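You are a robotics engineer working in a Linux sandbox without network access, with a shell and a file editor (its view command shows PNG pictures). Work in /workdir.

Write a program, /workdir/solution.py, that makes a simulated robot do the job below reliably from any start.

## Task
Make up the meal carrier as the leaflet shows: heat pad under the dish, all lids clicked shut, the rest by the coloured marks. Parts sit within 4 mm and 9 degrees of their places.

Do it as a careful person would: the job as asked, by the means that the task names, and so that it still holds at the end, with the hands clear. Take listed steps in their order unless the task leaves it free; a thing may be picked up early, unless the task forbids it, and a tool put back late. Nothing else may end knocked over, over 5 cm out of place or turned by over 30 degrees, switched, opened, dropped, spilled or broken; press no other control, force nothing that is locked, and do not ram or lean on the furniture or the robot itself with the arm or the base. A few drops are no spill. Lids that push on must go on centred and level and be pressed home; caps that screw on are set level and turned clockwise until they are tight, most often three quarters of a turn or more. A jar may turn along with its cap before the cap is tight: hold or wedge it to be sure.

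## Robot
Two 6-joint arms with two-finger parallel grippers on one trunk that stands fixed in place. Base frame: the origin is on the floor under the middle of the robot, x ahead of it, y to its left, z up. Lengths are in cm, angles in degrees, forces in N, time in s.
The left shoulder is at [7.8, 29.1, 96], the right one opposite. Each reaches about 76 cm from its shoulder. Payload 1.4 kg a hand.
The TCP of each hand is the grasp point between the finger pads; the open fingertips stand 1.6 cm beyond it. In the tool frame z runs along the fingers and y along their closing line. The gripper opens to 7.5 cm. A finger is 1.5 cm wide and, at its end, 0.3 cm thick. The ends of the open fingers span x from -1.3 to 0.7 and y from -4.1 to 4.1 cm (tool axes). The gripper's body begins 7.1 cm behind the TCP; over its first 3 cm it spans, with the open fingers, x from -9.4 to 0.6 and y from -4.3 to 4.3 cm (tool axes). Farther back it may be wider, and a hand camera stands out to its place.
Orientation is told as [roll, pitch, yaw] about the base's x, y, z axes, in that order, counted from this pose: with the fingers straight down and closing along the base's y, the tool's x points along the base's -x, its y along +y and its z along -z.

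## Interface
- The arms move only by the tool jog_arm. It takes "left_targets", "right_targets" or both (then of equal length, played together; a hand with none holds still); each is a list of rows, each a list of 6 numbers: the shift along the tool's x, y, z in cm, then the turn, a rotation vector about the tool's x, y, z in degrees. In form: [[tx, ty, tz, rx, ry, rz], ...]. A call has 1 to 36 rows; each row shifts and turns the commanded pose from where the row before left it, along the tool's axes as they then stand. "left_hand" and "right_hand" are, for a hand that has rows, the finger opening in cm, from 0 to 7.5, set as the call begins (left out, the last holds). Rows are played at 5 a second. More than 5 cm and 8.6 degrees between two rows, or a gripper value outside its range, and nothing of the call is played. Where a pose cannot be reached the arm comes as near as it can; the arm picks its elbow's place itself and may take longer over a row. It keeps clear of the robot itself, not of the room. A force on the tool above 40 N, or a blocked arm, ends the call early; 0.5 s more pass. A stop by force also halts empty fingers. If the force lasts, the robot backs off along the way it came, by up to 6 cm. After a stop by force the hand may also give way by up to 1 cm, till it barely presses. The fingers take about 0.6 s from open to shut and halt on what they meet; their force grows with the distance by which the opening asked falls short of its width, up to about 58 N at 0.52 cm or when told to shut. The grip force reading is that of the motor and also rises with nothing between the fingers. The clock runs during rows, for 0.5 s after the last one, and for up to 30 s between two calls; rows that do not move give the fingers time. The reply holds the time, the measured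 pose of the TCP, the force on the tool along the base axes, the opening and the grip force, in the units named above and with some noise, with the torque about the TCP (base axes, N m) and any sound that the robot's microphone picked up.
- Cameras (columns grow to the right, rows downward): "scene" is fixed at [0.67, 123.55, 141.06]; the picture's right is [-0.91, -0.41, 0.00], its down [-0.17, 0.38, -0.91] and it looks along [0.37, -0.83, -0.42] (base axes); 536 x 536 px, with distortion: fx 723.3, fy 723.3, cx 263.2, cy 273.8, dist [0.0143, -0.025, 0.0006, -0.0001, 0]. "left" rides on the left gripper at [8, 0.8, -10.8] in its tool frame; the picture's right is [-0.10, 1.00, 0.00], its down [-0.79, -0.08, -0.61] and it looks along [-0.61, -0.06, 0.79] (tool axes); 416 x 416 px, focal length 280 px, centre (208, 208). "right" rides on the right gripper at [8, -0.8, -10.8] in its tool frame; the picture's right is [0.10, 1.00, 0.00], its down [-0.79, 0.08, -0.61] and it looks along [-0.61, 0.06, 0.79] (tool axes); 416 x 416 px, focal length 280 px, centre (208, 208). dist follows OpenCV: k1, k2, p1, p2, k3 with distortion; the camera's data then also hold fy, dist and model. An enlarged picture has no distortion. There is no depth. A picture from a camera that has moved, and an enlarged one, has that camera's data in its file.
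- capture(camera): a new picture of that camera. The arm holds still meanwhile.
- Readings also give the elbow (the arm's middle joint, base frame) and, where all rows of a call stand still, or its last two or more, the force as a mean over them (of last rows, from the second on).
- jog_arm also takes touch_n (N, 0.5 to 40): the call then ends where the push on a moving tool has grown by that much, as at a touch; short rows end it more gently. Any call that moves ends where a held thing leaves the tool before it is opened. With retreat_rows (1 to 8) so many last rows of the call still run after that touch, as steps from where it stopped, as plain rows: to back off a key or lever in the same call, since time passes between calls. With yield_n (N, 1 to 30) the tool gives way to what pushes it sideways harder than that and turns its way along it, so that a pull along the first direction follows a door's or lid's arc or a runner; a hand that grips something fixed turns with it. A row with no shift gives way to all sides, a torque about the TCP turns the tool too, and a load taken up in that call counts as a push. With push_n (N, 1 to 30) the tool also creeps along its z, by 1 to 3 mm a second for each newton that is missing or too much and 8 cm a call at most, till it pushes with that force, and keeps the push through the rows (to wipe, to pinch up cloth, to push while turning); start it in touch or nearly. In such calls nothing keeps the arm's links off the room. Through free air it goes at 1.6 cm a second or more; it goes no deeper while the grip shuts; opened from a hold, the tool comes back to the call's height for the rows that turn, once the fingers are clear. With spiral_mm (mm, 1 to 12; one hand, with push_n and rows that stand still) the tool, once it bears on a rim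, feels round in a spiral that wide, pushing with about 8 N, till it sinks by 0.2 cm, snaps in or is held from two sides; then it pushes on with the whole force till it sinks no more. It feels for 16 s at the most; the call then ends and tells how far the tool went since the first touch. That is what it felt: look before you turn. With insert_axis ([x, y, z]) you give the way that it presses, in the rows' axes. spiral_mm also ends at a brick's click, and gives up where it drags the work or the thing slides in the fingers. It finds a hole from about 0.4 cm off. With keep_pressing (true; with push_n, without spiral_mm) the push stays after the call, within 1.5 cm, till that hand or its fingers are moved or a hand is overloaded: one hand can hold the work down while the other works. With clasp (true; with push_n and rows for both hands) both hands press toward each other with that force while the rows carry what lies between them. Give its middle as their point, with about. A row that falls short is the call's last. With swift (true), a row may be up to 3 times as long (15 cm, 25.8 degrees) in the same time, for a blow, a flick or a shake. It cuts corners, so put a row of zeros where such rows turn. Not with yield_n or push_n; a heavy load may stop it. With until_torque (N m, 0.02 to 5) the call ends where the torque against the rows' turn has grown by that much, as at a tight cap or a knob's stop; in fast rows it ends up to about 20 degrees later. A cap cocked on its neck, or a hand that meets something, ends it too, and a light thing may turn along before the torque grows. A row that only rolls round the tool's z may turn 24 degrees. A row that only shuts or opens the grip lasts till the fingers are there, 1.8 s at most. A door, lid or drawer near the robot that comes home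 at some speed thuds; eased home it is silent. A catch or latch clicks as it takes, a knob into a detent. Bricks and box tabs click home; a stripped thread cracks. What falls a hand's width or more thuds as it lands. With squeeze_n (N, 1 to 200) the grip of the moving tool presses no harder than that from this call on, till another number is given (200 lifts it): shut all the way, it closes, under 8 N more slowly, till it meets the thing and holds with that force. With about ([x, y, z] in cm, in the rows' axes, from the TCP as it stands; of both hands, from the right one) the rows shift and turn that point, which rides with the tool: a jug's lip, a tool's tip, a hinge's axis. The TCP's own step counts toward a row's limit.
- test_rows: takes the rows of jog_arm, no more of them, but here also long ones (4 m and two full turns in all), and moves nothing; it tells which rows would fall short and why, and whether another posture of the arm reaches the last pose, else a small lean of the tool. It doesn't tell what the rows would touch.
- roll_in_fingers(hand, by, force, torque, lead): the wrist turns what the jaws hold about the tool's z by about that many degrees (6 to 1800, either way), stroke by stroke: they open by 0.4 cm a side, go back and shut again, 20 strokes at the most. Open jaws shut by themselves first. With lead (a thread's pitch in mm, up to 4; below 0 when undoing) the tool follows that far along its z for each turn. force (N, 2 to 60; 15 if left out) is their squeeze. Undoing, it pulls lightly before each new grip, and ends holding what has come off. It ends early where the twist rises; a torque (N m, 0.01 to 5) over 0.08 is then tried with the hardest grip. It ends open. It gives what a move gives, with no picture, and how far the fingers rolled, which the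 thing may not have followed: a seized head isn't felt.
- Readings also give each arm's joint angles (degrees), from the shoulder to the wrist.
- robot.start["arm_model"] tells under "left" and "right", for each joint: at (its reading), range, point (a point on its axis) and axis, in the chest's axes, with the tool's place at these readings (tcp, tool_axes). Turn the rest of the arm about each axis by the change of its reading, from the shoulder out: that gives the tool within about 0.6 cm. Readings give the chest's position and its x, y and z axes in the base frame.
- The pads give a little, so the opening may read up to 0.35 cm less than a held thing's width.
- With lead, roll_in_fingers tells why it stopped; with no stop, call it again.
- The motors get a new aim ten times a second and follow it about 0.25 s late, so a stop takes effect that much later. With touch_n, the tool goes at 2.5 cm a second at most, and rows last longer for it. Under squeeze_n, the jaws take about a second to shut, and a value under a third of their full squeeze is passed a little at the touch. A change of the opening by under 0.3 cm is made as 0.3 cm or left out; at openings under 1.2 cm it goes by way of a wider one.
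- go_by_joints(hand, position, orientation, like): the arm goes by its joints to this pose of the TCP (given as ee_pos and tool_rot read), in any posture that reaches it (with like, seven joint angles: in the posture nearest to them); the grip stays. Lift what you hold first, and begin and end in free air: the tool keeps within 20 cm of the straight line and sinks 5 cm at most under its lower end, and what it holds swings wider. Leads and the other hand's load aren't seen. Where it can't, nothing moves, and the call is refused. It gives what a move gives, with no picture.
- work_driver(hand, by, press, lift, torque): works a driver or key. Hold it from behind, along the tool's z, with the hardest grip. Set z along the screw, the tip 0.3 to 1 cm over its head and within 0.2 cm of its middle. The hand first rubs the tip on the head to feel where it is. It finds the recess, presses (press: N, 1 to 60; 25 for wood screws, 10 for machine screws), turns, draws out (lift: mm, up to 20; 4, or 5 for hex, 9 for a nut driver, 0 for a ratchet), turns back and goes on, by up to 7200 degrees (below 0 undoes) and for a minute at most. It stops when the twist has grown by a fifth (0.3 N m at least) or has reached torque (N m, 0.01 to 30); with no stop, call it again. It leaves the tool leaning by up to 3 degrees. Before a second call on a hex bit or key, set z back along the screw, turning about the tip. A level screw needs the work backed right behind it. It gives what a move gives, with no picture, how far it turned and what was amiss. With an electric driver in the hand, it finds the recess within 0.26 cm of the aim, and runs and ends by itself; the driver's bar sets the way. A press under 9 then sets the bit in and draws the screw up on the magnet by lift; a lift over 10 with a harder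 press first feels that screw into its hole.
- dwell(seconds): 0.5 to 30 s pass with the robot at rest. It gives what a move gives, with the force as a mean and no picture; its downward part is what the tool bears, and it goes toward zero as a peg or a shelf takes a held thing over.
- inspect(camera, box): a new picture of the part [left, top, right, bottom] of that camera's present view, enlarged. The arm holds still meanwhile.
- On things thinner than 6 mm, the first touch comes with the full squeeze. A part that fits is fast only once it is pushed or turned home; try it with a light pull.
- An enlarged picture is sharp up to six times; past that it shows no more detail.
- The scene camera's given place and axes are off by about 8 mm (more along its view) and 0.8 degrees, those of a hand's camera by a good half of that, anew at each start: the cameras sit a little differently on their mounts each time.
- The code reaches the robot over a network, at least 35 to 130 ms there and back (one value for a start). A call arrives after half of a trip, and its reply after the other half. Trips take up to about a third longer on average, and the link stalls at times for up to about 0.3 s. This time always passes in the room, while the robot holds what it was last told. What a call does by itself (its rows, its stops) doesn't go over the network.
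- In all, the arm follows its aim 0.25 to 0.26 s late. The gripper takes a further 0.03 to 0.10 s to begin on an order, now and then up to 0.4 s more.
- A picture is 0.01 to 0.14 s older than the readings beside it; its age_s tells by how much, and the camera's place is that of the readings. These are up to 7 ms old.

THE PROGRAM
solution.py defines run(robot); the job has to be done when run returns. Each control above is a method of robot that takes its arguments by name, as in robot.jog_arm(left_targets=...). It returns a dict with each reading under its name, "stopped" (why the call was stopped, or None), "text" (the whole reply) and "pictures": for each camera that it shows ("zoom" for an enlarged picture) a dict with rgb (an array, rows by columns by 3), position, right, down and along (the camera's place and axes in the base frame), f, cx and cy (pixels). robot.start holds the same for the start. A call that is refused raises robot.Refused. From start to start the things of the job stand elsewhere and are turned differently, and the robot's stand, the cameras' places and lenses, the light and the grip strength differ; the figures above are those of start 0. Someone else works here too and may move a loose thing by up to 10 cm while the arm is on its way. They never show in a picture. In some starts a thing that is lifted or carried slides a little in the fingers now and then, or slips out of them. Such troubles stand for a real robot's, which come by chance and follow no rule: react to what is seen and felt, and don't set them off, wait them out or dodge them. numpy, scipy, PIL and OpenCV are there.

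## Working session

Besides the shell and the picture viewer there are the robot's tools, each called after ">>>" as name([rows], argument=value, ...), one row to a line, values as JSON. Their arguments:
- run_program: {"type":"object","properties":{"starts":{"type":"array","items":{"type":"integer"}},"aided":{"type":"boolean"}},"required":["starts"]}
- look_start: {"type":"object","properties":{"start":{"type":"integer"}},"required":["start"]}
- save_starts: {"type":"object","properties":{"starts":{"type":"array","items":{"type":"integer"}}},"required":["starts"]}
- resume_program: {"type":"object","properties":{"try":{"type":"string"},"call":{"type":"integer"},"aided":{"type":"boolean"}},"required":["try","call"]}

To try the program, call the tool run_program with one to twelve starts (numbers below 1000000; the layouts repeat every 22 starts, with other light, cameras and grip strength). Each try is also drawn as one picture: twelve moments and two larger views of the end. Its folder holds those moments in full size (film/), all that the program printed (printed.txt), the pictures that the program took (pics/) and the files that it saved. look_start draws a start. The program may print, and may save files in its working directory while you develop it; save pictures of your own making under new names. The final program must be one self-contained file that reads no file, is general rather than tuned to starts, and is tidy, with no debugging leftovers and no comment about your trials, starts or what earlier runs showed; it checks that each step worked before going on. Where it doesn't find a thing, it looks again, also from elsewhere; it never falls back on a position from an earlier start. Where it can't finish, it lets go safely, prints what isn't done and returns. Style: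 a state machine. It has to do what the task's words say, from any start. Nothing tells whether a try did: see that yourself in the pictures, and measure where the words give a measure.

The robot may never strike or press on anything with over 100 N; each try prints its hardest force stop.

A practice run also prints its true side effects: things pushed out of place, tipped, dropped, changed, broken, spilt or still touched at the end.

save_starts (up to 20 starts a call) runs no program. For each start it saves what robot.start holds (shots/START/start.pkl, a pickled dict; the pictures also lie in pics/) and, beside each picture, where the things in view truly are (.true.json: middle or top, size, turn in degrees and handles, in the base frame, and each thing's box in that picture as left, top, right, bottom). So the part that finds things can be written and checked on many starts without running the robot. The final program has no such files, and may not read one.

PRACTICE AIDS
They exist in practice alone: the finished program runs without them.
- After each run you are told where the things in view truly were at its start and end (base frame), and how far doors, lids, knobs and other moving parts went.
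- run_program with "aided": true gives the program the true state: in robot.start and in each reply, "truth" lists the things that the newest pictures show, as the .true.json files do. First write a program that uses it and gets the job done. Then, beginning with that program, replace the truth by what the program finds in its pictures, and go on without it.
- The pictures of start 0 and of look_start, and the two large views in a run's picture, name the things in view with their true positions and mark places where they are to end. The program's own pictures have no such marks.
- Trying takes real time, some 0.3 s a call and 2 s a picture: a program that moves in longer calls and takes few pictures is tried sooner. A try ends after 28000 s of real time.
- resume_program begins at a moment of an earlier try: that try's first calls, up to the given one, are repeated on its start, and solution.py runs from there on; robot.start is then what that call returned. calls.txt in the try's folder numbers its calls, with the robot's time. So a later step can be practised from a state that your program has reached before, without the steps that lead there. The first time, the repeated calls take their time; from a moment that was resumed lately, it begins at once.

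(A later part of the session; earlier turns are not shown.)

```bash
cd /workdir && cat src/c_vision.py src/d_kin.py
```

```text
# ---------------------------------------------------------------- seeing

def chroma(rgb):
    """Two numbers for a colour that do not change with the shading."""
    log = np.log(np.asarray(rgb, np.float32) + 12)
    return np.stack([(log[..., 0] - log[..., 1]) * 0.707, (log[..., 0] + log[..., 1] - 2 * log[..., 2]) * 0.408], -1)


def look_up(image, pixels):
    flat = np.asarray(pixels, np.float32).reshape(-1, 2)
    padded = np.zeros((-(-len(flat) // 512) * 512 or 512, 2), np.float32)
    padded[:len(flat)] = flat
    values = cv2.remap(image, padded.reshape(-1, 512, 2), None, cv2.INTER_LINEAR)
    return values.reshape(len(padded), -1)[:len(flat)].reshape(pixels.shape[:-1] + image.shape[2:])


class View:
    """A picture with its camera's pose; `free` is 1 where the robot's own hand is not in the way."""

    def __init__(self, picture, pose, balance):
        self.rgb = picture["rgb"].astype(np.float32) * np.float32(balance)
        self.pose, self.focal = pose, picture["f"]
        self.centre = np.array([picture["cx"], picture["cy"]]) - 0.5
        self.free = np.zeros(self.rgb.shape[:2], np.float32)
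        self.free[4:-4, 4:-4] = 1
        self.chroma = chroma(cv2.GaussianBlur(self.rgb, (0, 0), 0.8))

    @cached_property
    def grain(self):
        """Near an edge, the unit vector at twice the angle of its normal; elsewhere about zero."""
        log = np.log(self.rgb + 25)
        fine, wide = cv2.GaussianBlur(log, (0, 0), 0.9), cv2.GaussianBlur(log, (0, 0), 3)
        dx, dy = (cv2.Sobel(fine - 0.7 * wide, cv2.CV_32F, *order) / 8 for order in ((1, 0), (0, 1)))
        xx, yy, xy = (np.sum(product, axis=2) for product in (dx * dx, dy * dy, dx * dy))
        grain = np.dstack([xx - yy, 2 * xy]) / (xx + yy + 0.0008)[..., None]
        return cv2.GaussianBlur(grain, (0, 0), 1.6)

    def likeness(self, colour):
        """How well each pixel has the colour, from 0 to 1."""
        hue = chroma(colour)
        size = np.linalg.norm(hue)
        if size < 0.1:
            bright = np.clip(self.rgb.mean(axis=2) / 40 - 1.8, 0, 1)
            return bright * np.exp(-0.5 * np.sum((self.chroma - hue) ** 2, axis=2) / 0.08 ** 2)
        along, across = self.chroma @ hue / size ** 2, self.chroma @ (hue[::-1] * np.float32([-1, 1])) / size ** 2
        angle = np.arctan2(across, along) / (0.14 + 0.045 / size)
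        return np.clip(3.3 * along - 1.2, 0, 1) * np.clip(5 - 2 * along, 0, 1) * np.exp(-0.5 * angle ** 2)

    def project(self, points):
        local = (points - self.pose[:3, 3]) @ self.pose[:3, :3]
        return self.centre + self.focal * local[..., :2] / np.maximum(local[..., 2:], 0.5)

    def cover(self, corners, border=7):
        hull = cv2.convexHull(np.clip(self.project(corners), -3000, 3000).round().astype(np.int32))
        cv2.fillConvexPoly(self.free, hull, 0)
        cv2.polylines(self.free, [hull], True, 0, border)


class Edges:
    """Points on the edges that a view should show of a thing, in the thing's own frame."""

    def __init__(self, thing, pose, view, others=()):
        points, directions, changes, hues, owners = [], [], [], [], []

        def add(where, way, change, hue, owner):
            for column, value in zip((points, directions, changes, hues), (where, way, change, hue)):
                column.append(np.broadcast_to(value, (len(where), np.shape(value)[-1])))
            owners.append(np.full(len(where), owner))

        for number, solid in enumerate(thing.solids):
            if solid.colour is not None:
                hull = cv2.convexHull(view.project(apply(pose, solid.corners)).astype(np.float32),
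                                      clockwise=True, returnPoints=False).ravel()
                hue = chroma(solid.colour)
                add(*sample_loop(solid.corners[hull], 0.3), np.zeros(3), hue * (np.linalg.norm(hue) > 0.2), number)
        eye = view.pose[:3, 3]
        for line in thing.lines:
            facing = line.facing(apply(inverse(pose), eye))
            add(line.points[facing], line.directions[facing], line.change, np.zeros(2), -1)
        self.points, self.directions, self.changes, self.hues = map(np.vstack, (points, directions, changes, hues))
        owners = np.concatenate(owners)
        world = apply(pose, self.points)
        seen = look_up(view.free, view.project(world)) > 0.9
        for number, solid in enumerate(thing.solids):
            test = seen & (owners != number)
            seen[test] = ~solid.hides(self.points[test], apply(inverse(pose), eye), -0.03)
        for other in (other for other in others if other is not thing):
            back = inverse(other.pose)
            for solid in other.solids if seen.any() else ():
                margin = 0.0 if solid.hollows else 0.12
                seen[seen] = ~solid.hides(apply(back, world[seen]), apply(back, eye), margin)
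        self.share = seen.mean()
        self.points, self.directions = self.points[seen], self.directions[seen]
        self.changes, self.hues = self.changes[seen], self.hues[seen]

    def pixels(self, pose, view):
        """Where the points fall in the picture, and the outward normals there."""
        pixels = view.project(apply(pose, self.points))
        along = view.project(apply(pose, self.points + 0.01 * self.directions)) - pixels
        return pixels, along[:, ::-1] * [-1, 1] / (np.linalg.norm(along, axis=1, keepdims=True) + 1e-9)

    def measure(self, pose, view, reach):
        """For each point, how many pixels farther out the picture's edge lies, and whether there is one."""
        pixels, normals = self.pixels(pose, view)
        offsets = np.arange(-reach - 3, reach + 3.01, 0.5)
        probes = pixels[:, None] + offsets[:, None] * normals[:, None]
        slope = gaussian_filter1d(look_up(view.rgb, probes), 1.3, axis=1, order=1, mode="nearest") * 2
        strength = np.linalg.norm(slope, axis=2) + 1e-6
        known = np.linalg.norm(self.changes, axis=1, keepdims=True)
        agreement = np.einsum("nsc,nc->ns", slope, self.changes / (known + 1e-9)) / strength
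        weight = np.where(known > 0, np.clip(2.5 * agreement - 0.75, 0, 1), 1)
        tint = np.einsum("nsc,nc->ns", look_up(view.chroma, probes), self.hues)
        fall = (np.roll(tint, 4, axis=1) - np.roll(tint, -4, axis=1)) / (np.sum(self.hues ** 2, axis=1)[:, None] + 1e-9)
        weight = weight * np.where(self.hues.any(axis=1)[:, None], np.clip(0.1 + 3 * fall, 0.05, 1), 1)
        peak = (strength > np.roll(strength, 1, axis=1)) & (strength >= np.roll(strength, -1, axis=1))
        merit = peak * (np.abs(offsets) <= reach) * weight * strength ** 2 / (strength ** 2 + 80)
        merit *= look_up(view.free, probes) > 0.9
        best = np.argmax(merit * np.exp(-0.5 * (offsets / reach) ** 2), axis=1).clip(1, len(offsets) - 2)
        rows = np.arange(len(best))
        before, top, after = (strength[rows, best + k] for k in (-1, 0, 1))
        found = offsets[best] + 0.25 * np.clip((before - after) / np.minimum(before - 2 * top + after, -1e-6), -1, 1)
        return found, merit[rows, best] > 0.1


def robust_step(rows, misses, prior, pull, reach):
    """The step that explains most of the misses, and its information matrix."""
    step = np.zeros(6)
    for scale in (0.5, 0.3, 0.2, 0.2):
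        weight = 1 / (1 + ((misses - rows @ step) / (scale * reach)) ** 2) / 0.8 ** 2
        information = prior + rows.T @ (rows * weight[:, None])
        step = np.linalg.solve(information, rows.T @ (misses * weight) + pull)
    return step, information


class Fit:
    """Refines a thing's pose by its edges in some views, from a guess with the given covariance.

    Its quality is the share of the expected edge points that are there; for that, each view may be a hair off.
    """

    def __init__(self, thing, guess, covariance, views, others=(), reaches=(5, 3, 2, 2), start=None):
        prior = np.linalg.inv(covariance)
        self.pose = guess if start is None else start
        for number, reach in enumerate(reaches):
            if number % 2 == 0:
                edges = [Edges(thing, self.pose, view, others) for view in views]
            rows, misses = [np.zeros((0, 6))], [np.zeros(0)]
            for edge, view in zip(edges, views):
                if len(edge.points):
                    found, good = edge.measure(self.pose, view, reach)
                    rows.append(self.gradient(edge, view)[good])
                    misses.append(found[good])
            step, information = robust_step(np.vstack(rows), np.concatenate(misses), prior,
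                                            prior @ difference(guess, self.pose), reach)
            self.pose = nudged(self.pose, step)
        self.covariance = np.linalg.inv(information)
        self.count, self.hits = sum(len(edge.points) for edge in edges), 0
        for row, miss in zip(rows, misses):
            rest = miss - row @ step
            rest -= row @ robust_step(row, rest, np.linalg.inv(spread(0.03, 0.03, 0.03, 0.1, 0.1, 0.1)), 0, 3)[0]
            self.hits += int(np.sum(np.abs(rest) < 0.8))
        self.quality = self.hits / max(self.count, 20)

    def gradient(self, edge, view):
        world = apply(self.pose, edge.points)
        pixels, normals = edge.pixels(self.pose, view)
        depth = (world - view.pose[:3, 3]) @ view.pose[:3, 2]
        local = np.c_[normals * view.focal, -np.sum(normals * (pixels - view.centre), axis=1)] / depth[:, None]
        push = local @ view.pose[:3, :3].T
        return np.c_[push, np.radians(np.cross(world - self.pose[:3, 3], push))]


def spread(*deviations):
    return np.diag(np.square(deviations))


def search_carrier(view, middle, heights):
    """The carrier's rough pose: the level place at which its coloured marks match the picture best."""
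    cells = 3
    grid = np.mgrid[-36:36:1 / cells, -36:36:1 / cells].transpose(1, 2, 0) + middle
    marks = []
    for yaw in range(-30, 31, 3):
        mark = np.zeros((38 * cells, 44 * cells, 2), np.float32)
        for colour, at, _, inner, outer, _ in ROUND_POCKETS.values():
            x, y = (apply(turn("z", yaw), (*at, 0))[:2] + (19, 22)) * cells * 16
            cv2.circle(mark, (int(y), int(x)), int((inner + outer) * cells * 8), chroma(colour).tolist(), 1, cv2.LINE_8, 4)
        marks.append((yaw, cv2.GaussianBlur(mark, (0, 0), 0.8)))
    best = (-1, None)
    for height in heights:
        pixels = view.project(np.dstack([grid, np.full(grid.shape[:2], height)]))
        flat = look_up(view.chroma, pixels)
        flat = flat - cv2.GaussianBlur(flat, (0, 0), 2.5)
        flat *= (look_up(view.free, pixels) / (np.linalg.norm(flat, axis=2) + 0.12))[..., None]
        for yaw, mark in marks:
            _, match, _, (column, row) = cv2.minMaxLoc(cv2.matchTemplate(flat, mark, cv2.TM_CCORR))
            if match > best[0]:
                best = (match, shift(*(grid[row, column] + (19, 22)), height) @ turn("z", yaw))
    return best[1]


class SideCamera:
    """The fixed camera. It looks across the hand cameras' line of sight, and so shows the depths that they can't."""

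    def __init__(self, robot):
        self.robot, self.whole = robot, robot.start["pictures"]["scene"]
        self.pose, self.balance = camera_pose(self.whole), np.ones(3)

    def enlarge(self, place, size):
        """A new view that is `size` wide at the place."""
        local = apply(inverse(self.pose), place)
        room = min(self.whole["rgb"].shape[:2]) - 1
        side = min(int(self.whole["f"] * size / local[2]), room)
        middle = self.whole["f"] * local[:2] / local[2] + (self.whole["cx"], self.whole["cy"])
        corner = np.clip(middle - side / 2, 0, room - side).astype(int)
        reply = self.robot.inspect(camera="scene", box=np.r_[corner, corner + side].tolist())
        return View(reply["pictures"]["zoom"], self.pose, self.balance)


def tint_points(thing):
    """Points within the thing that show its colour from every side."""
    solid = thing.tint
    box = np.mgrid[-1:1:5j, -1:1:5j, -1:1:3j].reshape(3, -1).T
    points = solid.middle + box * [0.85 * solid.half_x, 0.85 * solid.half_y, 0.35 * (solid.high - solid.low)]
    return points[solid.distance(points) < -0.02][::2]


def search(thing, views, places, orientations, others=()):
    """The poses, out of the places and orientations, at which the views show the thing best, each with its score."""
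    masks = []
    for view in views:
        masked = copy.copy(view)
        masked.free = view.free.copy()
        for other in others:
            for solid in other.solids:
                if solid.colour is not None:
                    masked.cover(apply(other.pose, solid.corners), 1)
        masks.append(masked.free)
    tinted = bool(thing.colours)
    tints = [np.max([view.likeness(colour) for colour in thing.colours], axis=0) if tinted else 1 for view in views]
    maps = [np.dstack([tint * mask, mask, view.grain * mask[..., None]]) for view, tint, mask in zip(views, tints, masks)]

    def colour_score(spots, points):
        sums = sum(look_up(layers[..., :2], view.project(spots[:, None] + points)).mean(axis=1)
                   for view, layers in zip(views, maps))
        return sums[:, 0] / (sums[:, 1] + 0.15)

    def edge_score(spots, pose):
        sums, count = np.zeros((len(spots), 2)), 1
        for view, layers in zip(views, maps):
            edges = Edges(thing, pose, view)
            if len(edges.points):
                points, normals = apply(pose, edges.points)[::2] - pose[:3, 3], edges.pixels(pose, view)[1][::2]
                doubled = np.c_[normals[:, 0] ** 2 - normals[:, 1] ** 2, 2 * normals[:, 0] * normals[:, 1]]
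                values = look_up(layers, view.project(spots[:, None] + points))
                sums += np.c_[np.einsum("snc,nc->s", values[..., 2:], doubled), values[..., 1].sum(axis=1)]
                count = max(count, len(points) / edges.share)
        return np.maximum(sums[:, 0], 0) / (sums[:, 1] + 0.4 * count)

    if tinted:
        places = places[colour_score(places, thing.tint.middle[None]) > 0.3]
    found = []
    for orientation in orientations:
        colours = colour_score(places, apply(orientation, tint_points(thing))) if tinted else np.ones(len(places))
        spots, colours = places[colours > 0.35], colours[colours > 0.35]
        _, blocks = np.unique(np.floor(spots / (7, 7, 1)), axis=0, return_inverse=True)
        for number in np.unique(blocks):
            inside = spots[blocks == number]
            scores = colours[blocks == number] * edge_score(inside, shift(*inside.mean(axis=0)) @ orientation)
            found.append((scores.max(), shift(*inside[scores.argmax()]) @ orientation))
    return sorted(found, key=lambda item: -item[0])


def locate(thing, guess, covariance, views, others):
    """The fit from the guess or, if that is poor, the best one within three deviations of it."""
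    best = Fit(thing, guess, covariance, views, others)
    if best.quality > 0.8:
        return best
    variances, ways = np.linalg.eigh(covariance[:3, :3])
    steps = [0.2 * np.arange(-count, count + 1) for count in (15 * np.sqrt(variances)).round()]
    places = guess[:3, 3] + np.stack(np.meshgrid(*steps), -1).reshape(-1, 3) @ ways.T
    orientations = [shift(*-guess[:3, 3]) @ guess]
    variances, ways = np.linalg.eigh(covariance[3:, 3:])
    for variance, way in zip(variances, ways.T):
        if variance > 15 and (thing.period or abs(way @ guess[:3, 2]) < 0.7):
            orientations += [nudged(orientations[0], np.r_[0, 0, 0, share * math.sqrt(variance) * way])
                             for share in (-2.4, -1.6, -0.8, 0.8, 1.6, 2.4)]
    for _, start in search(thing, views, places, orientations)[:4]:
        fit = Fit(thing, guess, covariance, views, others, start=start)
        best = fit if fit.hits > 1.05 * best.hits else best
    return best

# ---------------------------------------------------------------- the arms

class Kinematics:
    """One arm in the robot's base frame.

    Its six angles are azimuth, shoulder, elbow, wrist pitch, wrist yaw and roll,
    counted alike for the left and the right arm.
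    """
    MOVING = [0, 1, 3, 4, 5, 6]
    ZERO = np.array([0, 0, 0, 0, 90.0, 0])

    def __init__(self, model, chest):
        point = np.array(model["point"])[self.MOVING] + chest
        axis = np.array(model["axis"])[self.MOVING]
        side = np.sign(axis[0, 2])
        self.sign = np.array([side, 1, 1, 1, -side, side])
        self.low, self.high = np.sort([self.angles(r) for r in np.transpose(model["range"])], axis=0)
        self.shoulder = shift(point[0, 0], point[0, 1], point[1, 2])
        self.offset = np.linalg.norm((point[1] - point[0])[:2])
        self.upper = np.linalg.norm(point[2] - point[1])
        self.fore = np.linalg.norm(point[3] - point[2])
        bend = math.acos((point[2] - point[1]) @ (point[3] - point[2]) / self.upper / self.fore)
        self.straight = self.angles(model["at"])[2] - math.degrees(bend)
        wrist = point[4] - axis[4] * ((point[4] - point[3]) @ axis[4])
        self.link = np.linalg.norm(wrist - point[3])
        self.tool = np.array(model["tool_axes"]) @ (np.array(model["tcp"]) + chest - wrist)

    def angles(self, reading):
        return self.sign * (np.array(reading)[self.MOVING] - self.ZERO)

    def reading(self, q):
        return np.insert(self.sign * q + self.ZERO, 2, 0).tolist()

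    def forward(self, q):
        upper, fore = math.radians(q[1]), math.radians(q[1] + q[2] - self.straight)
        reach = self.offset + self.upper * math.sin(upper) + self.fore * math.sin(fore)
        height = self.upper * math.cos(upper) + self.fore * math.cos(fore)
        return (self.shoulder @ turn("z", q[0]) @ shift(reach, 0, height) @ turn("y", q[1] + q[2] + q[3] - 180)
                @ shift(z=-self.link) @ turn("x", q[4]) @ FINGERS_DOWN @ turn("z", q[5]) @ shift(*self.tool))

    def backward(self, pose):
        """The angles for a pose of the TCP; a pose that is too far gives a straight elbow."""
        wrist = apply(pose, -self.tool) - self.shoulder[:3, 3]
        azimuth = math.degrees(math.atan2(wrist[1], wrist[0]))
        m = turn("z", -azimuth) @ pose @ FINGERS_DOWN
        pitch, yaw = math.atan2(m[0, 2], m[2, 2]), -math.asin(np.clip(m[1, 2], -1, 1))
        roll = -math.atan2(m[1, 0], m[1, 1])
        reach = math.hypot(wrist[0], wrist[1]) - self.offset + self.link * math.sin(pitch)
        height = wrist[2] + self.link * math.cos(pitch)
        cos = (reach ** 2 + height ** 2 - self.upper ** 2 - self.fore ** 2) / (2 * self.upper * self.fore)
        bend = math.acos(np.clip(cos, -1, 1))
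        upper = math.atan2(reach, height) - math.atan2(self.fore * math.sin(bend), self.upper + self.fore * math.cos(bend))
        shoulder, elbow = math.degrees(upper), math.degrees(bend) + self.straight
        return np.array([azimuth, shoulder, elbow, 180 + math.degrees(pitch) - shoulder - elbow,
                         math.degrees(yaw), math.degrees(roll)])

    def limited(self, q, room):
        low = np.maximum(self.low, np.where(np.arange(6) == 2, self.straight + 2, -math.inf))
        return np.clip(q, low + room, self.high - room)

    def margin(self, q):
        """How far the nearest joint is from its end, or the elbow from being straight."""
        return min(np.min(q - self.low), np.min(self.high - q), q[2] - self.straight - 6)


def slopes(function, values):
    """How the pose that the function gives changes with each of its values."""
    pose = function(values)
    columns = []
    for step in np.eye(len(values)) * 1e-3:
        moved = function(values + step)
        spin = moved[:3, :3] @ pose[:3, :3].T
        columns.append(np.r_[moved[:3, 3] - pose[:3, 3], np.degrees([spin[2, 1], spin[0, 2], spin[1, 0]])])
    return np.transpose(columns) * 1e3


def read_pose(reply, hand):
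    roll, pitch, yaw = reply[hand + "_tool_rot"]
    return shift(*reply[hand + "_ee_pos"]) @ turn("z", yaw) @ turn("y", pitch) @ turn("x", roll) @ FINGERS_DOWN


def camera_pose(picture):
    pose = shift(*picture["position"])
    pose[:3, :3] = Rotation.from_matrix(np.c_[picture["right"], picture["down"], picture["along"]]).as_matrix()
    return pose
```

```bash
cd /workdir && cat src/e_joints.py src/f_arm.py
```

```text
SHOULDER, ELBOW, WRIST = 1, 2, [3, 4, 5]


class Interrupted(Exception):
    """The robot has stopped a move: the hand met something, or lost what it held."""


class Joints:
    """Drives one arm by its joint angles and makes up for their friction.

    A joint at rest stays put while its command is within a band, `sag` +- `friction` from its reading.
    """
    BACKLASH = np.array([0.13, 0, 0, 0, 0, 0])
    STIFFNESS = np.array([1.4, 1.4, 1.4, 0.17, 0.17, 0.17])  # N m a degree

    def __init__(self, robot, hand):
        self.robot, self.hand = robot, hand
        self.kin = Kinematics(robot.start["arm_model"][hand], np.array(robot.start["chest position"]))
        self.sag = self.unloaded_sag = np.array([0, 0.05, -0.7, 0.35, 0, 0])
        self.friction = np.array([0.35, 1.75, 1.0, 1.15, 1.15, 0.9])
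        self.sag_doubt = np.full(6, 0.3)
        self.breakaway = {1: np.full(6, 0.2), -1: np.full(6, 0.2)}
        self.q = self.kin.backward(read_pose(robot.start, hand))
        self.sliding = np.zeros(6), np.zeros(6)
        self.heard = ""
        self.take(robot.start)
        self.command, self.commanded_pose = self.motors, self.kin.forward(self.motors)

    def take(self, reply):
        """Keeps the readings of a reply; the TCP's place refines the rounded joint angles."""
        q = self.kin.angles(reply[self.hand + "_joint angles"])
        weight = np.array([100, 100, 100, 25, 25, 25])
        a = slopes(self.kin.forward, q) * weight[:, None]
        miss = difference(read_pose(reply, self.hand), self.kin.forward(q)) * weight
        self.note(q + np.linalg.solve(a.T @ a + np.eye(6) * 1000, a.T @ miss))
        self.width = reply[self.hand + "_grip_width"]
        self.force = np.array(reply.get(self.hand + "_mean force", reply[self.hand + "_ft_force"]))

    def note(self, motors):
        self.motors = motors
        self.q = np.clip(self.q, motors - self.BACKLASH, motors + self.BACKLASH)

    def relaxed(self, q, command):
        """The command in the middle of each joint's band; a joint with backlash keeps its command."""
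        return np.where(self.BACKLASH > 0, command, q + self.sag)

    def steps(self, start, goal):
        """Commands from one to another that are at most a row apart."""
        step = difference(self.kin.forward(goal), self.kin.forward(start))
        if np.linalg.norm(step[:3]) < 4.8 and np.linalg.norm(step[3:]) < 8.3:
            return [goal]
        return self.steps(start, (start + goal) / 2) + self.steps((start + goal) / 2, goal)

    def row_to(self, command):
        """The next row. The robot takes rows to two decimals, so the rounding is made and kept track of here."""
        row = difference(inverse(self.commanded_pose) @ self.kin.forward(command), np.eye(4)).round(2)
        self.command, self.commanded_pose = command, self.commanded_pose @ nudged(np.eye(4), row)
        return row.tolist()

    def play(self, commands, grip=None, **options):
        """Plays the commanded joint angles, one a row, or more rows where the step is too long."""
        commands = [self.command] + [self.kin.limited(command, 0.5) for command in commands]
        commands = [step for start, goal in zip(commands, commands[1:]) for step in self.steps(start, goal)]
        if grip is not None:
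            options[self.hand + "_hand"] = float(np.clip(grip, 0, OPEN))
        for first in range(0, len(commands), 36):
            rows = [self.row_to(command) for command in commands[first:first + 36]]
            reply = self.robot.jog_arm(**{self.hand + "_targets": rows}, **options)
            self.take(reply)
            self.heard += reply["text"]
            if reply["stopped"] or "out of reach" in reply["text"]:
                self.back_off(0.8 if reply["stopped"] else 0)
                raise Interrupted(reply["stopped"] or "a pose was out of reach")

    def stay(self, rows, **options):
        self.play([self.command] * rows, **options)

    def shut(self, squeeze, least):
        """Closes the fingers on a thing, whose weight will then change the sag."""
        for _ in range(6):
            before = self.width
            self.stay(1, grip=least, squeeze_n=squeeze)
            if before - self.width < 0.05:
                break
        self.unloaded_sag, self.sag_doubt = self.sag, self.sag_doubt + [0, 0.4, 0.4, 0.3, 0.1, 0.1]

    def release(self, opening):
        self.sag, self.sag_doubt = self.unloaded_sag, self.sag_doubt + 0.1
        self.play([self.relaxed(self.q, self.command)] * 3, grip=opening)

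    def back_off(self, height):
        """After a call that has changed the robot's commanded pose: rises, and makes that pose known again."""
        start = self.kin.forward(self.motors)
        row = (0.75 * start[2, :3]).tolist() + [0, 0, 0]
        for _ in range(10):
            if self.kin.forward(self.motors)[2, 3] >= start[2, 3] + height:
                break
            self.take(self.robot.jog_arm(**{self.hand + "_targets": [row] * 2}))
        command = self.kin.limited(self.motors + self.sag, 0.5)
        pose = self.kin.forward(command)
        angles = Rotation.from_matrix((pose @ FINGERS_DOWN)[:3, :3]).as_euler("xyz", degrees=True)
        with contextlib.suppress(self.robot.Refused):
            self.take(self.robot.go_by_joints(hand=self.hand, position=pose[:3, 3].tolist(),
                                              orientation=angles.tolist(), like=self.kin.reading(command)))
        self.command, self.commanded_pose = command, pose

    def follow(self, path, learn=True, **options):
        """Moves the links through the joint angles of the path; each motor leads by its friction."""
        commands, way, run, anchor = [], np.zeros(6), np.zeros(6), self.q
        start, lead = self.q, self.command - self.q
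        for q in path:
            step = np.where(np.abs(q - anchor) > 0.06, q - anchor, 0)
            turned = (step != 0) & (np.sign(step) != way)
            way = np.where(turned, np.sign(step), way)
            run = np.where(turned, 0, run) + np.abs(step)
            lead = np.where(turned, self.sag + way * (self.friction + self.BACKLASH), lead)
            if not commands:
                commands.append(anchor + lead)
            commands.append(q + lead)
            anchor = anchor + step
        last = commands[-1]
        self.play(commands + [last] * 2 + [self.relaxed(path[-1], last)], **options)
        self.sag_doubt = np.hypot(self.sag_doubt, 0.004 * np.linalg.norm(path[-1] - start))
        self.sliding = last - self.motors, way * (run > 0.35)
        if learn:
            self.learn()

    def learn(self):
        """Corrects the bands of the joints that were sliding at the end of the last move."""
        lag, way = self.sliding
        miss = np.clip(lag - self.sag - way * self.friction, -0.6 - 2 * self.sag_doubt, 0.6 + 2 * self.sag_doubt)
        variance = np.minimum(self.sag_doubt ** 2 + 0.02, 0.5)
        gain = np.abs(way) * variance / (variance + 0.08)
        self.sag = self.sag + gain * miss
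        self.friction = np.clip(self.friction + 0.3 * way * (1 - gain) * miss, 0.15, 3)
        self.sag_doubt = np.sqrt(variance * (1 - gain))

    def tap(self, step):
        """Makes a very small step: the command leaves the band for a moment only."""
        way = np.sign(step) * (np.abs(step) > 0.06)
        start, middle = self.q, self.relaxed(self.q + step * np.abs(way), self.command)
        breakaway = np.where(way > 0, self.breakaway[1], self.breakaway[-1])
        pulse = self.relaxed(start, self.command) + way * (self.friction + breakaway + np.abs(step) / 0.8)
        self.play([pulse, pulse, middle, middle])
        went = (self.q - start) * way
        short = np.where(went < 0.03, np.maximum(np.abs(step), 0.3), np.abs(step) - went)
        for sign, values in self.breakaway.items():
            values += 0.7 * np.clip(short, -0.5, 0.5) * (way == sign)


class Arm(Joints):
    """An arm that knows where its hand truly is.

    A Kalman filter, fed by the carrier's edges in the hand camera's pictures, holds what
    the readings miss: offsets, gains and sag of the joints, the place of the arm's base
    in the world, that of the fingers on the wrist, and a rest that is valid near the last picture.
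    """
    BASE, HAND, LOCAL, STRETCH = slice(15, 21), slice(21, 27), slice(27, 33), slice(33, 39)
    DOUBT = np.array([2.5] * 6 + [0.15] * 6 + [0.5] * 3 + [3, 3, 3, 0.1, 0.1, 5]
                     + [0.06, 0.06, 0.06, 0.4, 0.4, 0.4] + [0.07, 0.07, 0.07, 0.15, 0.15, 0.15] + [0.5] * 6)

    def __init__(self, robot, hand):
        super().__init__(robot, hand)
        self.given_mount = inverse(read_pose(robot.start, hand)) @ camera_pose(robot.start["pictures"][hand])
        self.mount = self.given_mount
        self.side = 1 if hand == "left" else -1
        self.base = np.eye(4)
        start = read_pose(robot.start, hand)
        self.rest = start if self.side * start[1, 3] > 35 else hand_pose((26, self.side * 29, 104), 0, 20)
        self.partner = None
        self.errors = np.zeros(len(self.DOUBT))
        self.covariance = np.diag(self.DOUBT ** 2)
        self.seen_at = self.q
        self.picture, self.balance = None, np.ones(3)

    def kept(self, q):
        return math.exp(-np.linalg.norm(q - self.seen_at) / 20)

    def tool_at(self, q, errors=None):
        """The true pose of the TCP in the world at these joint angles."""
        errors = self.errors if errors is None else errors
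        upper, fore, hand = np.sin(np.radians(np.cumsum(q[1:4]) - [0, self.kin.straight, 0]))
        bent = q + errors[:6] + errors[6:12] * (q - [0, 45, 60, 55, 0, 0]) / 50
        bent[1:4] += errors[12:15] * [upper + fore - 1.7, fore - 1, hand - 0.35]
        bent[:3] += errors[self.STRETCH].reshape(3, 2) @ np.maximum([32, 22] - (q[2] - self.kin.straight) * np.ones(2), 0) / 10
        pose = nudged(np.eye(4), errors[self.BASE]) @ self.base @ self.kin.forward(bent)
        return nudged(pose, errors[self.LOCAL] * self.kept(q)) @ nudged(np.eye(4), errors[self.HAND])

    @property
    def tool(self):
        return self.tool_at(self.q)

    def solve(self, goal, rounds=4):
        nominal = inverse(self.base) @ goal
        for _ in range(rounds):
            q = self.kin.backward(nominal)
            nominal = self.kin.forward(q) @ inverse(self.tool_at(q)) @ goal
        return self.kin.backward(nominal)

    def nearest(self, goal):
        """The joint angles for the goal, which is drawn toward the shoulder if it is too far."""
        inward = (self.base @ self.kin.shoulder)[:2, 3] - goal[:2, 3]
        for step in np.linspace(0, 0.4, 60):
            q = self.solve(shift(*(step * inward)) @ goal, 2)
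            if q[2] - self.kin.straight > 9:
                break
        return self.kin.limited(self.solve(shift(*(step * inward)) @ goal), 3)

    def path(self, start, goal, speed):
        """Joint angles along a straight line that starts and ends gently, at about `speed` cm a row."""
        (first, from_yaw), (last, to_yaw) = (split_yaw(pose) for pose in (start, goal))
        step = difference(last, first)
        length = max(np.linalg.norm(step[:3]), np.linalg.norm(step[3:]) / 2, abs(to_yaw - from_yaw) / 2)
        shares = np.linspace(0, 1, int(1.2 * length / speed) + 3)[1:]
        path = []
        for share in shares - 0.08 * np.sin(2 * np.pi * shares):
            pose = nudged(first, share * step)
            path.append(self.nearest(nudged(pose, [0, 0, 0, 0, 0, from_yaw + share * (to_yaw - from_yaw)])))
        return path

    def move(self, goal, speed=3.0):
        self.follow(self.path(self.tool, goal, speed))

    def rise(self, height):
        self.move(shift(z=height) @ self.tool, 1.2)

    def joint_step(self, carried, goal, joints, turning=0.0):
        """The step of the given joints that brings a carried frame to the goal; its lean matters least."""
        weight = np.array([1, 1, 1, 0.03, 0.03, 0.002 + 0.017 * turning])
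        a = slopes(lambda q: self.tool_at(q) @ carried, self.q) * weight[:, None] * np.isin(range(6), joints)
        miss = difference(goal, self.tool @ carried) * weight
        return np.linalg.solve(a.T @ a + 1e-4 * np.eye(6), a.T @ miss)

    def slant(self, carried):
        """How a carried frame moves for each cm that the shoulder alone lowers it, and the shoulder's step for that."""
        motion = slopes(lambda q: self.tool_at(q) @ carried, self.q)[:3, SHOULDER]
        return motion / -motion[2], np.eye(6)[SHOULDER] / -motion[2]

    def settle(self, carried, goal, tolerance, heights, turning=0.0):
        """Brings a carried frame to within `heights` above the goal, and to where the shoulder alone would take
        it to the goal; says whether it came near. Its yaw is judged at the distance `turning`."""
        for attempt in range(13):
            way, _ = self.slant(carried)
            height = (self.tool @ carried)[2, 3] - goal[2, 3]
            level = heights[0] <= height <= heights[1]
            target = shift(*(-way * (height if level else np.mean(heights)))) @ goal
            miss = difference(target, self.tool @ carried)
            off = max(math.hypot(*miss[:2]), abs(math.radians(miss[5])) * turning)
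            askew = np.linalg.norm(miss[3:]) > (2 if turning else 4)
            if level and not askew and off < tolerance * (1 if attempt < 8 else 2):
                return True
            if askew or math.hypot(*miss[:2]) > 0.7 or abs(miss[2]) > 0.7:
                self.move(target @ inverse(carried), 1.0)
            elif level:
                step = self.joint_step(carried, target, WRIST + [SHOULDER], turning)
                self.tap(step * np.isin(range(6), WRIST))
            else:
                self.tap(self.joint_step(carried, target, WRIST + [SHOULDER], turning))
        return False

    def creep(self, carried, goal, turning=0.0):
        """A short move of a carried frame without the first joint; says how far it went up."""
        start = (self.tool @ carried)[2, 3]
        count = int(abs(goal[2, 3] - start) / 0.5) + 3
        step = self.joint_step(carried, goal, WRIST + [SHOULDER, ELBOW], turning)
        self.follow(np.linspace(self.q, self.q + step, count)[1:], learn=False)
        went = (self.tool @ carried)[2, 3] - start
        if went / (goal[2, 3] - start) > 0.5:
            self.learn()
        return went

    def press(self, carried, force):
        """Pushes straight down at a carried frame for a moment: each joint's command leads by its share of the load."""
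        levers = np.degrees(slopes(lambda q: self.tool_at(q) @ carried, self.q)[2]) / 100
        rest = self.relaxed(self.q, self.command)
        shares = np.r_[0.1:1:10j, 1, 1, 1, 0.7, 0.4, 0.2, 0, 0]
        self.play(rest - np.outer(shares, force * levers / self.STIFFNESS))

    def photograph(self):
        self.picture = self.robot.capture(camera=self.hand)["pictures"][self.hand]
        self.note(self.kin.backward(camera_pose(self.picture) @ inverse(self.given_mount)))
        kept = np.ones(len(self.errors))
        kept[self.LOCAL] = 0.9 * self.kept(self.q)
        self.errors *= kept
        self.covariance = self.covariance * np.outer(kept, kept) + np.diag((1 - kept ** 2) * self.DOUBT ** 2)
        self.seen_at = self.q
        return self.view()

    def view(self):
        """The last picture, with the camera's pose as it is known now."""
        view = View(self.picture, self.tool @ self.mount, self.balance)
        self.mask(view, finger_pieces(self.width), 7)
        return view

    def mask(self, view, pieces, border):
        frame = self.tool
        for piece in pieces:
            view.cover(apply(frame, piece), border)

    def rebase(self, change):
        """Takes over a change of the world frame."""
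        known = nudged(np.eye(4), self.errors[self.BASE])
        self.base = inverse(known) @ change @ known @ self.base

    def register(self, view, carrier, others, reaches=(5, 3, 2, 2)):
        """Corrects the arm's model and the view's pose by the carrier's edges, if they fit."""
        frame = self.tool
        lever = -np.eye(6)
        lever[:3, 3:] = np.radians(np.cross(frame[:3, 3], np.eye(3)))
        effect = lever @ slopes(lambda errors: self.tool_at(self.q, errors), self.errors)
        expected = effect @ self.covariance @ effect.T
        fit = Fit(carrier, np.eye(4), expected, [view], others, reaches)
        if fit.hits >= 40 and fit.quality > 0.55:
            gain = self.covariance @ effect.T @ np.linalg.inv(expected)
            start, goal = self.errors, inverse(fit.pose) @ frame
            for _ in range(3):
                miss = lever @ difference(goal, self.tool) + effect @ (self.errors - start)
                self.errors = start + gain @ miss
            self.covariance = self.covariance - gain @ (expected - fit.covariance) @ gain.T
            view.pose = self.tool @ self.mount
        return fit

    def find_fingers(self, pictures):
        """Measures where the camera sits on the hand; in the mean of the pictures only the fingers stay sharp."""
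        mean = dict(pictures[0], rgb=np.mean([picture["rgb"] for picture in pictures], axis=0))
        view = View(mean, self.mount, np.ones(3))
        fit = Fit(make_fingers(), np.eye(4), spread(0.5, 0.5, 0.5, 0.4, 0.4, 0.4), [view],
                  reaches=(26, 18, 12, 8, 5, 3, 2, 2))
        if fit.quality > 0.6:
            self.mount = inverse(fit.pose) @ self.mount
        return fit.quality > 0.6


def hand_pose(position, yaw, tilt, lean=0.0):
    """With tilt the fingers point forward; lean turns their closing line out of the level."""
    return shift(*position) @ turn("z", yaw) @ turn("y", -tilt) @ turn("x", lean) @ FINGERS_DOWN


def split_yaw(pose):
    """A hand's pose turned back to yaw zero, and its yaw."""
    yaw = math.degrees(math.atan2(-pose[0, 1], pose[1, 1]))
    return nudged(pose, [0, 0, 0, 0, 0, -yaw]), yaw
```

```bash
cd /workdir && cat src/g_plan.py src/h_world.py
```

```text
# ---------------------------------------------------------------- planning

@lru_cache(maxsize=None)
def hand_cloud(opening):
    """Balls (x, y, z, radius) that cover the hand, in the tool frame."""
    balls = []
    for z in np.r_[1.6:-2:-0.45, -2.5:-7:-0.8]:
        back, front, thick = (np.interp(-z, -FINGER_CUTS[:, 0], FINGER_CUTS[:, k]) for k in (1, 2, 3))
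        for x in np.linspace(back, front, int((front - back) / 0.8) + 2):
            balls += [(x, side * (opening / 2 + y), z, 0.05 * max(-z, 0)) for side in (1, -1) for y in (0, thick)]
    rail = max(4.3, opening / 2 + 2.6)
    for x in np.linspace(-9.9, 0.9, 9):
        balls += [(x, y, -6.8, 0.6) for y in np.linspace(-rail, rail, 9)] + [(x, y, -9, 0.6) for y in (-rail, rail)]
    balls += [(-4.4, 0, z, 4.2) for z in range(-12, -24, -3)]
    balls += [(x, 0, -12.9, 2.2) for x in (1, 3, 5, 7)] + [(9.2, y, -12.4, 2.1) for y in (-0.9, 0.9)]
    return np.array(balls)


def thing_cloud(thing, pose):
    """Balls that cover a thing which has the given pose."""
    rims = [np.linspace(solid.corners[:52:3], solid.corners[-52::3], int(solid.high - solid.low) + 2)
            for solid in thing.solids if not isinstance(solid, Loaf)] or [thing.solids[0].corners[::5]]
    points = apply(pose, np.vstack([rim.reshape(-1, 3) for rim in rims]))
    return np.c_[points, np.zeros(len(points))]


def gaps(balls, pose, things):
    """How far the balls, carried by the pose, are from the table and from each solid near them."""
    points, radii = apply(pose, balls[:, :3]), balls[:, 3]
    result = [np.min(points[:, 2] - radii) - TABLE]
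    for thing in things:
        near = np.linalg.norm(points - thing.pose[:3, 3], axis=1) - radii < thing.bound + 2
        if near.any():
            local = apply(inverse(thing.pose), points[near])
            result += [np.min(solid.distance(local) - radii[near]) for solid in thing.solids]
    return np.array(result)


SLIDE = 1.0  # room for a load that slides down in the fingers


def route(arm, goal, things, load=None):
    """The lowest clear way of the hand and its load to the goal: up, across and down."""
    start, balls = arm.tool, hand_cloud(round(arm.width + 0.4, 1))
    if load is not None:
        sunk = load - np.r_[SLIDE * start[2, :3], 0]
        balls = np.vstack([balls, load, sunk])
    for level in np.arange(min(start[2, 3], goal[2, 3], 22), 24, 1.5):
        first, last = (shift(z=max(level - pose[2, 3], 0)) @ pose for pose in (start, goal))
        across = arm.path(first, last, 3.0)
        probes = [arm.nearest(first)] + [q for a, b in zip([arm.nearest(first)] + across, across) for q in ((a + b) / 2, b)]
        if all(gaps(balls, arm.tool_at(q), things).min() > 1.3 for q in probes):
            break
    up = arm.path(start, first, 2.0) if first[2, 3] > start[2, 3] + 0.1 else []
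    down = arm.path(last, goal, 2.0) if last[2, 3] > goal[2, 3] + 0.1 else []
    return up + across + down


TIP = shift(0.3, 0, 1.6)


class Grip:
    """The TCP's pose on a part, with the cost of its oddities. A twist turns the part as the fingers shut."""

    def __init__(self, hold, yaw, tilt, twist=0, lean=0, slide=0):
        self.hold, self.twist, self.lean = hold, twist, lean
        height = hold.height + 0.36 * math.sin(math.radians(tilt)) + 0.015 * abs(lean)
        place = apply(turn("z", yaw), (slide, 0, height)) + (*hold.at, 0)
        self.pose = hand_pose(place, yaw - twist, tilt, lean) @ inverse(TIP)
        self.settled = hand_pose(place, yaw, tilt, lean) @ inverse(TIP)
        self.opening = min(hold.width / math.cos(math.radians(twist)) + 0.04 * abs(twist) + 1.7, OPEN - 0.1)
        self.cost = ((tilt - 20) / 45) ** 2 + (twist / 12) ** 2 + abs(lean) / 10 + abs(slide) / 8


def grips(part):
    for hold in part.holds:
        for yaw, tilt in itertools.product(hold.yaws or (0,), range(0, 46, 5)):
            yield Grip(hold, yaw, tilt)
            if hold.slide and tilt >= 20:
                for twist, lean in itertools.product(range(-25, 26, 5), (-8, 0, 8)):
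                    yield Grip(hold, yaw, tilt, twist, lean, hold.slide)


def turns(part):
    """The turns after which the part looks the same."""
    return [turn("z", yaw) for yaw in range(0, 360, part.period or 10)]


def pose_cost(arm, tool, opening, things, rise):
    """How awkward a pose of the hand is: near the end of its reach, twisted, or close to things."""
    q = arm.solve(tool, 1)
    margin = min(arm.kin.margin(q), arm.kin.margin(arm.solve(shift(z=rise) @ tool, 1)))
    if margin < 2:
        return math.inf
    crowding = np.exp(-np.maximum(gaps(hand_cloud(round(opening, 1)), tool, things), -2) / 0.3).sum()
    crowding += math.exp((16 - np.linalg.norm((tool - arm.base @ arm.partner.rest)[:2, 3])) / 2.5)
    return 1.5 * math.exp(-margin / 7) + (q[4] / 60) ** 2 + (q[5] / 200) ** 2 + 2 * crowding


def best_turn(arm, part, pose, grip_pose, opening, things, rise):
    """Of the part's like poses, the one that suits the hand best, with its cost."""
    things = [thing for thing in things if np.linalg.norm(thing.pose[:2, 3] - pose[:2, 3]) < thing.bound + 22]
    outward = pose[:2, 3] - (arm.base @ arm.kin.shoulder)[:2, 3]
    options = [(math.inf, pose)]
    for like in turns(part):
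        tool = pose @ like @ grip_pose
        if (tool[1, 1] * outward[0] - tool[0, 1] * outward[1]) / np.linalg.norm(outward) > -0.5:
            options.append((pose_cost(arm, tool, opening, things, rise), pose @ like))
    return min(options, key=lambda option: option[0])


class Transfer:
    """The best way for one arm to take a part from one pose to another."""

    def __init__(self, arm, part, source, target, things, depth):
        self.arm, self.target, self.cost = arm, target, math.inf
        self.depth, self.entry = depth, min(depth, part.entry)
        standing = copy.copy(part)
        standing.pose = source
        for grip in sorted(grips(part), key=lambda grip: grip.cost):
            if grip.cost > self.cost:
                break
            take, _ = best_turn(arm, part, source, grip.pose, grip.opening, things + [standing], 5)
            if grip.cost + take < self.cost:
                put, _ = best_turn(arm, part, target, grip.settled, grip.hold.width + 0.8, things, depth + 2)
                if grip.cost + take + put < self.cost:
                    self.cost, self.grip = grip.cost + take + put, grip


# ---------------------------------------------------------------- what is where

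class Unfinished(Exception):
    """The job can't go on."""


SPARE_SPOTS = [shift(*ROUND_POCKETS[name][1]) for name in ("jam", "butter")]
LEVEL = spread(0.6, 0.6, 0.05, 0.2, 0.2, 8)
STILL = spread(0.15, 0.15, 0.05, 0.5, 0.5, 2)
ASKEW = spread(0.6, 0.6, 0.5, 10, 10, 8)


def grid(x, y, half_x, half_y, step=0.3):
    return np.mgrid[x - half_x:x + half_x:step, y - half_y:y + half_y:step, 0:1].reshape(3, -1).T


class World:
    """The arms, the things on the table, and the looking that keeps their poses up to date."""

    def __init__(self, robot):
        self.arms = [Arm(robot, "left"), Arm(robot, "right")]
        self.arms[0].partner, self.arms[1].partner = self.arms[::-1]
        self.side = SideCamera(robot)
        self.carrier = make_carrier()
        self.parts = make_parts(self.carrier)
        self.trays = [make_tray(), make_tray()]
        self.leaflet = make_leaflet()

    def things(self, *but):
        stands = [part.stand for part in self.parts if part.stand]
        return [thing for thing in [self.carrier, self.leaflet] + self.trays + stands + self.parts
                if thing.pose is not None and thing not in but]

    def colour_balance(self, views):
        """The gains that give the carrier's top its known grey in these views."""
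        top = grid(0, 0, 12, 17, 1)
        top = top[self.carrier.distance(top - (0, 0, 0.7)) < -0.69]
        pixels = [view.project(top) for view in views]
        greys = [look_up(view.rgb, spots)[look_up(view.free, spots) > 0.9] for view, spots in zip(views, pixels)]
        return np.array(GREY) / np.median(np.vstack(greys), axis=0)

    def find_carrier(self, arm):
        """Sets the arm's place in the world from its picture of the whole carrier; says whether it was one."""
        view = arm.view()
        ahead = view.pose[:2, 3] + 22 * view.pose[:2, 2] / np.linalg.norm(view.pose[:2, 2])
        guess = search_carrier(view, ahead, (arm.base @ arm.kin.shoulder)[2, 3] - np.arange(6, 27, 2))
        fit = Fit(self.carrier, guess, spread(2, 2, 2, 4, 4, 4), [view], reaches=(12, 9, 6, 4, 3, 2))
        if fit.hits < 250 or fit.quality < 0.6:
            return False
        arm.rebase(inverse(upright(fit.pose, fit.pose[2, 3])))
        return arm.register(arm.view(), self.carrier, [], (16, 12, 9, 6, 4, 3, 2, 2)).quality > 0.6

    def calibrate(self, arm):
        """Measures the camera's mount, the arm's place and errors, and the camera's colour cast."""
        side = arm.side
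        pictures = [arm.robot.start["pictures"][arm.hand]]
        for y, yaw, tilt in ((28, 0, 10), (12, -20, 15), (0, -30, 15), (-10, -35, 15), (20, -10, 25), (5, -20, 5)):
            arm.move(hand_pose((35, side * y, 100), side * yaw, tilt))
            arm.photograph()
            pictures.append(arm.picture)
            if len(pictures) > 2 and arm.find_fingers(pictures) and self.find_carrier(arm):
                break
        else:
            raise Unfinished("the carrier was not found")
        views = []
        for x, y, z, yaw, tilt, lean in ((-4, 10, 13, -15, 15, 0), (3, 6, 11, -25, 32, 0), (-3, -4, 11, -35, 20, 8),
                                         (-7, 5, 11, -80, 8, 0), (-2, 12, 13, -65, 22, -8), (-6, 2, 13, 10, 10, 0)):
            arm.move(hand_pose((x, side * y, z), side * yaw, tilt, side * lean))
            view = arm.photograph()
            if arm.register(view, self.carrier, [], (14, 9, 6, 4, 3, 2, 2, 2)).quality > 0.55:
                views.append(view)
        for bend in (27, 19, 11):
            poses = [hand_pose((x, side * 20, 10), side * -65, 25) for x in np.arange(-10, 16, 0.2)]
            arm.move(min(poses, key=lambda pose: abs(arm.solve(pose, 1)[ELBOW] - arm.kin.straight - bend)))
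            arm.register(arm.photograph(), self.carrier, [], (16, 12, 9, 6, 4, 3, 2, 2))
        if len(views) < 3:
            raise Unfinished("the %s arm could not be calibrated" % arm.hand)
        arm.balance = self.colour_balance(views)

    def side_view(self, place, size):
        view = self.side.enlarge(place, size)
        for arm in self.arms:
            arm.mask(view, finger_pieces(arm.width) + HAND_PIECES, int(250 / size))
        return view

    def calibrate_side(self):
        """Measures the side camera's place and colour cast."""
        self.side.pose = self.arms[0].base @ self.side.pose
        for size in (52, 80):
            view = self.side_view((0, 0, 0), size)
            fit = Fit(self.carrier, search_carrier(view, (0, 0), np.arange(-3, 4)), spread(3, 3, 3, 3, 3, 3), [view],
                      reaches=(14, 10, 7, 5, 3, 2, 2, 2))
            if fit.quality > 0.55:
                view.pose = self.side.pose = inverse(fit.pose) @ self.side.pose
                self.side.balance = self.colour_balance([view])
                return
        raise Unfinished("the scene camera does not show the carrier")

    def follow_carrier(self, pose):
        """Makes the carrier's new pose the world frame; what is not on it stays behind."""
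        change = inverse(pose)
        for thing in self.things(self.carrier):
            if np.any(np.abs(thing.pose[:2, 3]) > (13, 18)):
                thing.pose = change @ thing.pose
        for arm in self.arms:
            arm.rebase(change)
        self.side.pose = change @ self.side.pose

    def seek_carrier(self):
        """Looks with the side camera whether the carrier has been moved."""
        view = self.side_view((0, 0, 0), 64)
        others = [part for part in self.parts if part.done]
        stayed, moved = (Fit(self.carrier, guess, LEVEL, [view], others, (10, 7, 5, 3, 2, 2))
                         for guess in (np.eye(4), search_carrier(view, (0, 0), [0])))
        best = moved if moved.hits > 1.2 * stayed.hits else stayed
        if best.quality > 0.45:
            self.follow_carrier(upright(best.pose, 0))

    def look(self, arm):
        """A view from the hand."""
        view = arm.photograph()
        fit = arm.register(view, self.carrier, self.things(), (8, 6, 4, 3, 2, 2))
        if fit.count > 120 and fit.quality < 0.45:
            self.seek_carrier()
            view = arm.view()
            arm.register(view, self.carrier, self.things(), (16, 12, 8, 6, 4, 3, 2, 2))
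        return view

    def look_twice(self, arm, place):
        """A view from the hand, and one from the side on a place over the carrier."""
        near, side = self.look(arm), self.side_view(place, 24)
        fit = Fit(self.carrier, np.eye(4), spread(0.1, 0.1, 0.02, 0.02, 0.02, 0.2), [side], self.things(), (6, 4, 2, 2))
        if fit.hits > 60 and fit.quality > 0.45:
            side.pose = self.side.pose = inverse(fit.pose) @ self.side.pose
        return [near, side]

    def nearest_arm(self, place):
        return min(self.arms, key=lambda arm: np.linalg.norm((arm.base @ arm.kin.shoulder)[:2, 3] - place))

    def views_on(self, arm, place):
        """Views from above on the table round a place."""
        outward = np.asarray(place[:2]) - (arm.base @ arm.kin.shoulder)[:2, 3]
        views = []
        for swing, back, tilt in ((30, 6, 15), (0, 13, 8), (-35, 6, 15)):
            yaw = math.degrees(math.atan2(outward[1], outward[0])) + arm.side * swing
            position = apply(shift(*place[:2]) @ turn("z", yaw), (-min(back, np.linalg.norm(outward) - 26), 0, 16))
            arm.follow(route(arm, hand_pose(position, yaw, tilt), self.things()), grip=OPEN)
            views.append(self.look(arm))
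        return views

    def survey_views(self, arm):
        views = []
        for x, y, z, yaw, tilt in ((-10, 30, 16, 0, 3), (0, 29, 15, 10, 20), (3, 38, 15, 0, 22), (-3, 36, 15, -45, 15)):
            arm.move(hand_pose((x, arm.side * y, z), arm.side * yaw, tilt))
            views.append(self.look(arm))
        return views

    def park(self, arm):
        """Takes the arm out of the other's way, and out of the side camera's view."""
        arm.follow(route(arm, arm.base @ arm.rest, self.things()))

    def on_floor(self, places):
        """The places, each at the height of what a thing would stand on there."""
        places = np.c_[places[:, :2], np.full(len(places), TABLE)]
        for floor, height in [(tray, TRAY_FLOOR) for tray in self.trays] + [(self.carrier, 0)]:
            if floor.pose is not None:
                local, body = np.abs(apply(inverse(floor.pose), places)), floor.solids[0]
                places[(local[:, 0] < body.half_x) & (local[:, 1] < body.half_y), 2] = height
        return places

    def is_free(self, thing, pose):
        """Whether no known part is in the way of the thing at this pose."""
        if thing in self.trays:
            return True
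        balls = thing_cloud(thing, pose)
        balls = np.vstack([balls, (balls + balls.mean(axis=0)) / 2])
        others = self.things(self.carrier, self.leaflet, thing, *self.trays, *thing.belongings())
        return all(other.distance(balls[:, :3]).min() > -0.35 for other in others)

    def confirm(self, thing, guess, covariance, views):
        """A thing's pose by views whose own poses are only roughly known, and how well they show it."""
        others, corners = self.things(), apply(guess, thing.solids[0].corners)
        showing = [view for view in views if look_up(view.free, view.project(corners)).mean() > 0.15]
        pose = Fit(thing, guess, covariance, showing, others, (5, 3, 3)).pose
        fits = [Fit(thing, pose, spread(0.2, 0.2, 0.1, 0.3, 0.3, 2), [view], others, (4, 2)) for view in showing]
        return pose, sum(fit.hits for fit in fits), sum(fit.count for fit in fits)

    def claim(self, thing, views, places, covariances=(LEVEL,)):
        """The pose at which the views show the thing best, with its merit; that is 0 where they don't show it."""
        claims, tried = [(0, None)], []
        yaws = np.arange(-thing.period / 2, thing.period / 2, min(10, 40 / thing.bound)) if thing.period else [0]
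        found = search(thing, views, places, [turn("z", yaw) for yaw in yaws], self.things())
        for score, guess in found:
            if score < found[0][0] / 2 or len(tried) == 4:
                break
            if any(np.linalg.norm(guess[:3, 3] - place) < 1.5 for place in tried) or not self.is_free(thing, guess):
                continue
            tried.append(guess[:3, 3])
            for covariance in covariances:
                pose, hits, count = self.confirm(thing, guess, covariance, views)
                quality = hits / max(count, 40) - 0.1 * (covariance is not LEVEL)
                if quality > 0.55 and score * quality > 0.04:
                    claims.append((score * quality, pose))
        return max(claims, key=lambda claim: claim[0])

    def claim_part(self, part, sightings, covariances):
        """A part's best claim; it stands in its holder as long as that has not been found elsewhere."""
        thing, foot, seats = part, 0, []
        if part.stand and part.stand.pose is None:
            thing = Thing(part.name, part.solids + part.stand.solids, part.lines + part.stand.lines, tint=part.tint)
            foot = part.stand.solids[0].low
        elif part.tries:
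            seats = [(part.host.pose @ part.seat)[:3, 3]] + ([part.stand.pose[:3, 3]] if part.stand else [])
        return max((self.claim(thing, views, np.vstack([places - (0, 0, foot)] + seats), covariances)
                    for views, places in sightings), key=lambda claim: claim[0])

    def recognise(self, sightings, covariances=(LEVEL,)):
        """Finds the parts that have no pose, the surest first. A sighting is some views and the places they show."""
        while True:
            claims = {part: self.claim_part(part, sightings, covariances) for part in self.parts if part.pose is None}
            found = False
            for part, (merit, pose) in sorted(claims.items(), key=lambda item: -item[1][0]):
                if merit and self.is_free(part, pose):
                    part.pose, found = pose, True
                    if part.stand and part.stand.pose is None:
                        part.stand.pose = pose.copy()
            if not found:
                return

    def missing(self, parts, views):
        """Those of the parts that the views should show and don't."""
        counts = {part: self.confirm(part, part.pose, STILL, views)[1:] for part in parts if part.pose is not None}
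        return [part for part, (hits, count) in counts.items() if count > 80 and hits < 0.35 * count]

    def survey(self, arm, views):
        """Finds the tray on the arm's side, and gives the sighting of it."""
        tray = self.trays[self.arms.index(arm)]
        tray.pose = None
        tray.pose = self.claim(tray, views, grid(0, arm.side * 34, 7, 6, 0.4) + (0, 0, TABLE))[1]
        return views, self.on_floor(grid(0, arm.side * 35, 17, 16))

    def plan(self, part):
        """The next move for a part: into its seat, or to a spare spot from which it can be put there."""
        things, seat = self.things(part), part.host.pose @ part.seat

        def best(source, target, depth):
            ways = [Transfer(arm, part, source, target, things, depth) for arm in self.arms]
            return min(ways, key=lambda way: way.cost + 1.5 * part.stops.count(way.arm.hand))

        transfer = best(part.pose, seat, part.depth)
        spots = [spot for spot in SPARE_SPOTS if self.is_free(part, spot)]
        if transfer.cost > 3.5 and spots and not part.period and not part.stand:
            first = best(part.pose, spots[0], 0)
            if first.cost + best(spots[0], seat, part.depth).cost + 0.5 < transfer.cost:
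                return first
        if transfer.cost == math.inf:
            raise Unfinished("the %s is out of reach" % part.name)
        return transfer
```

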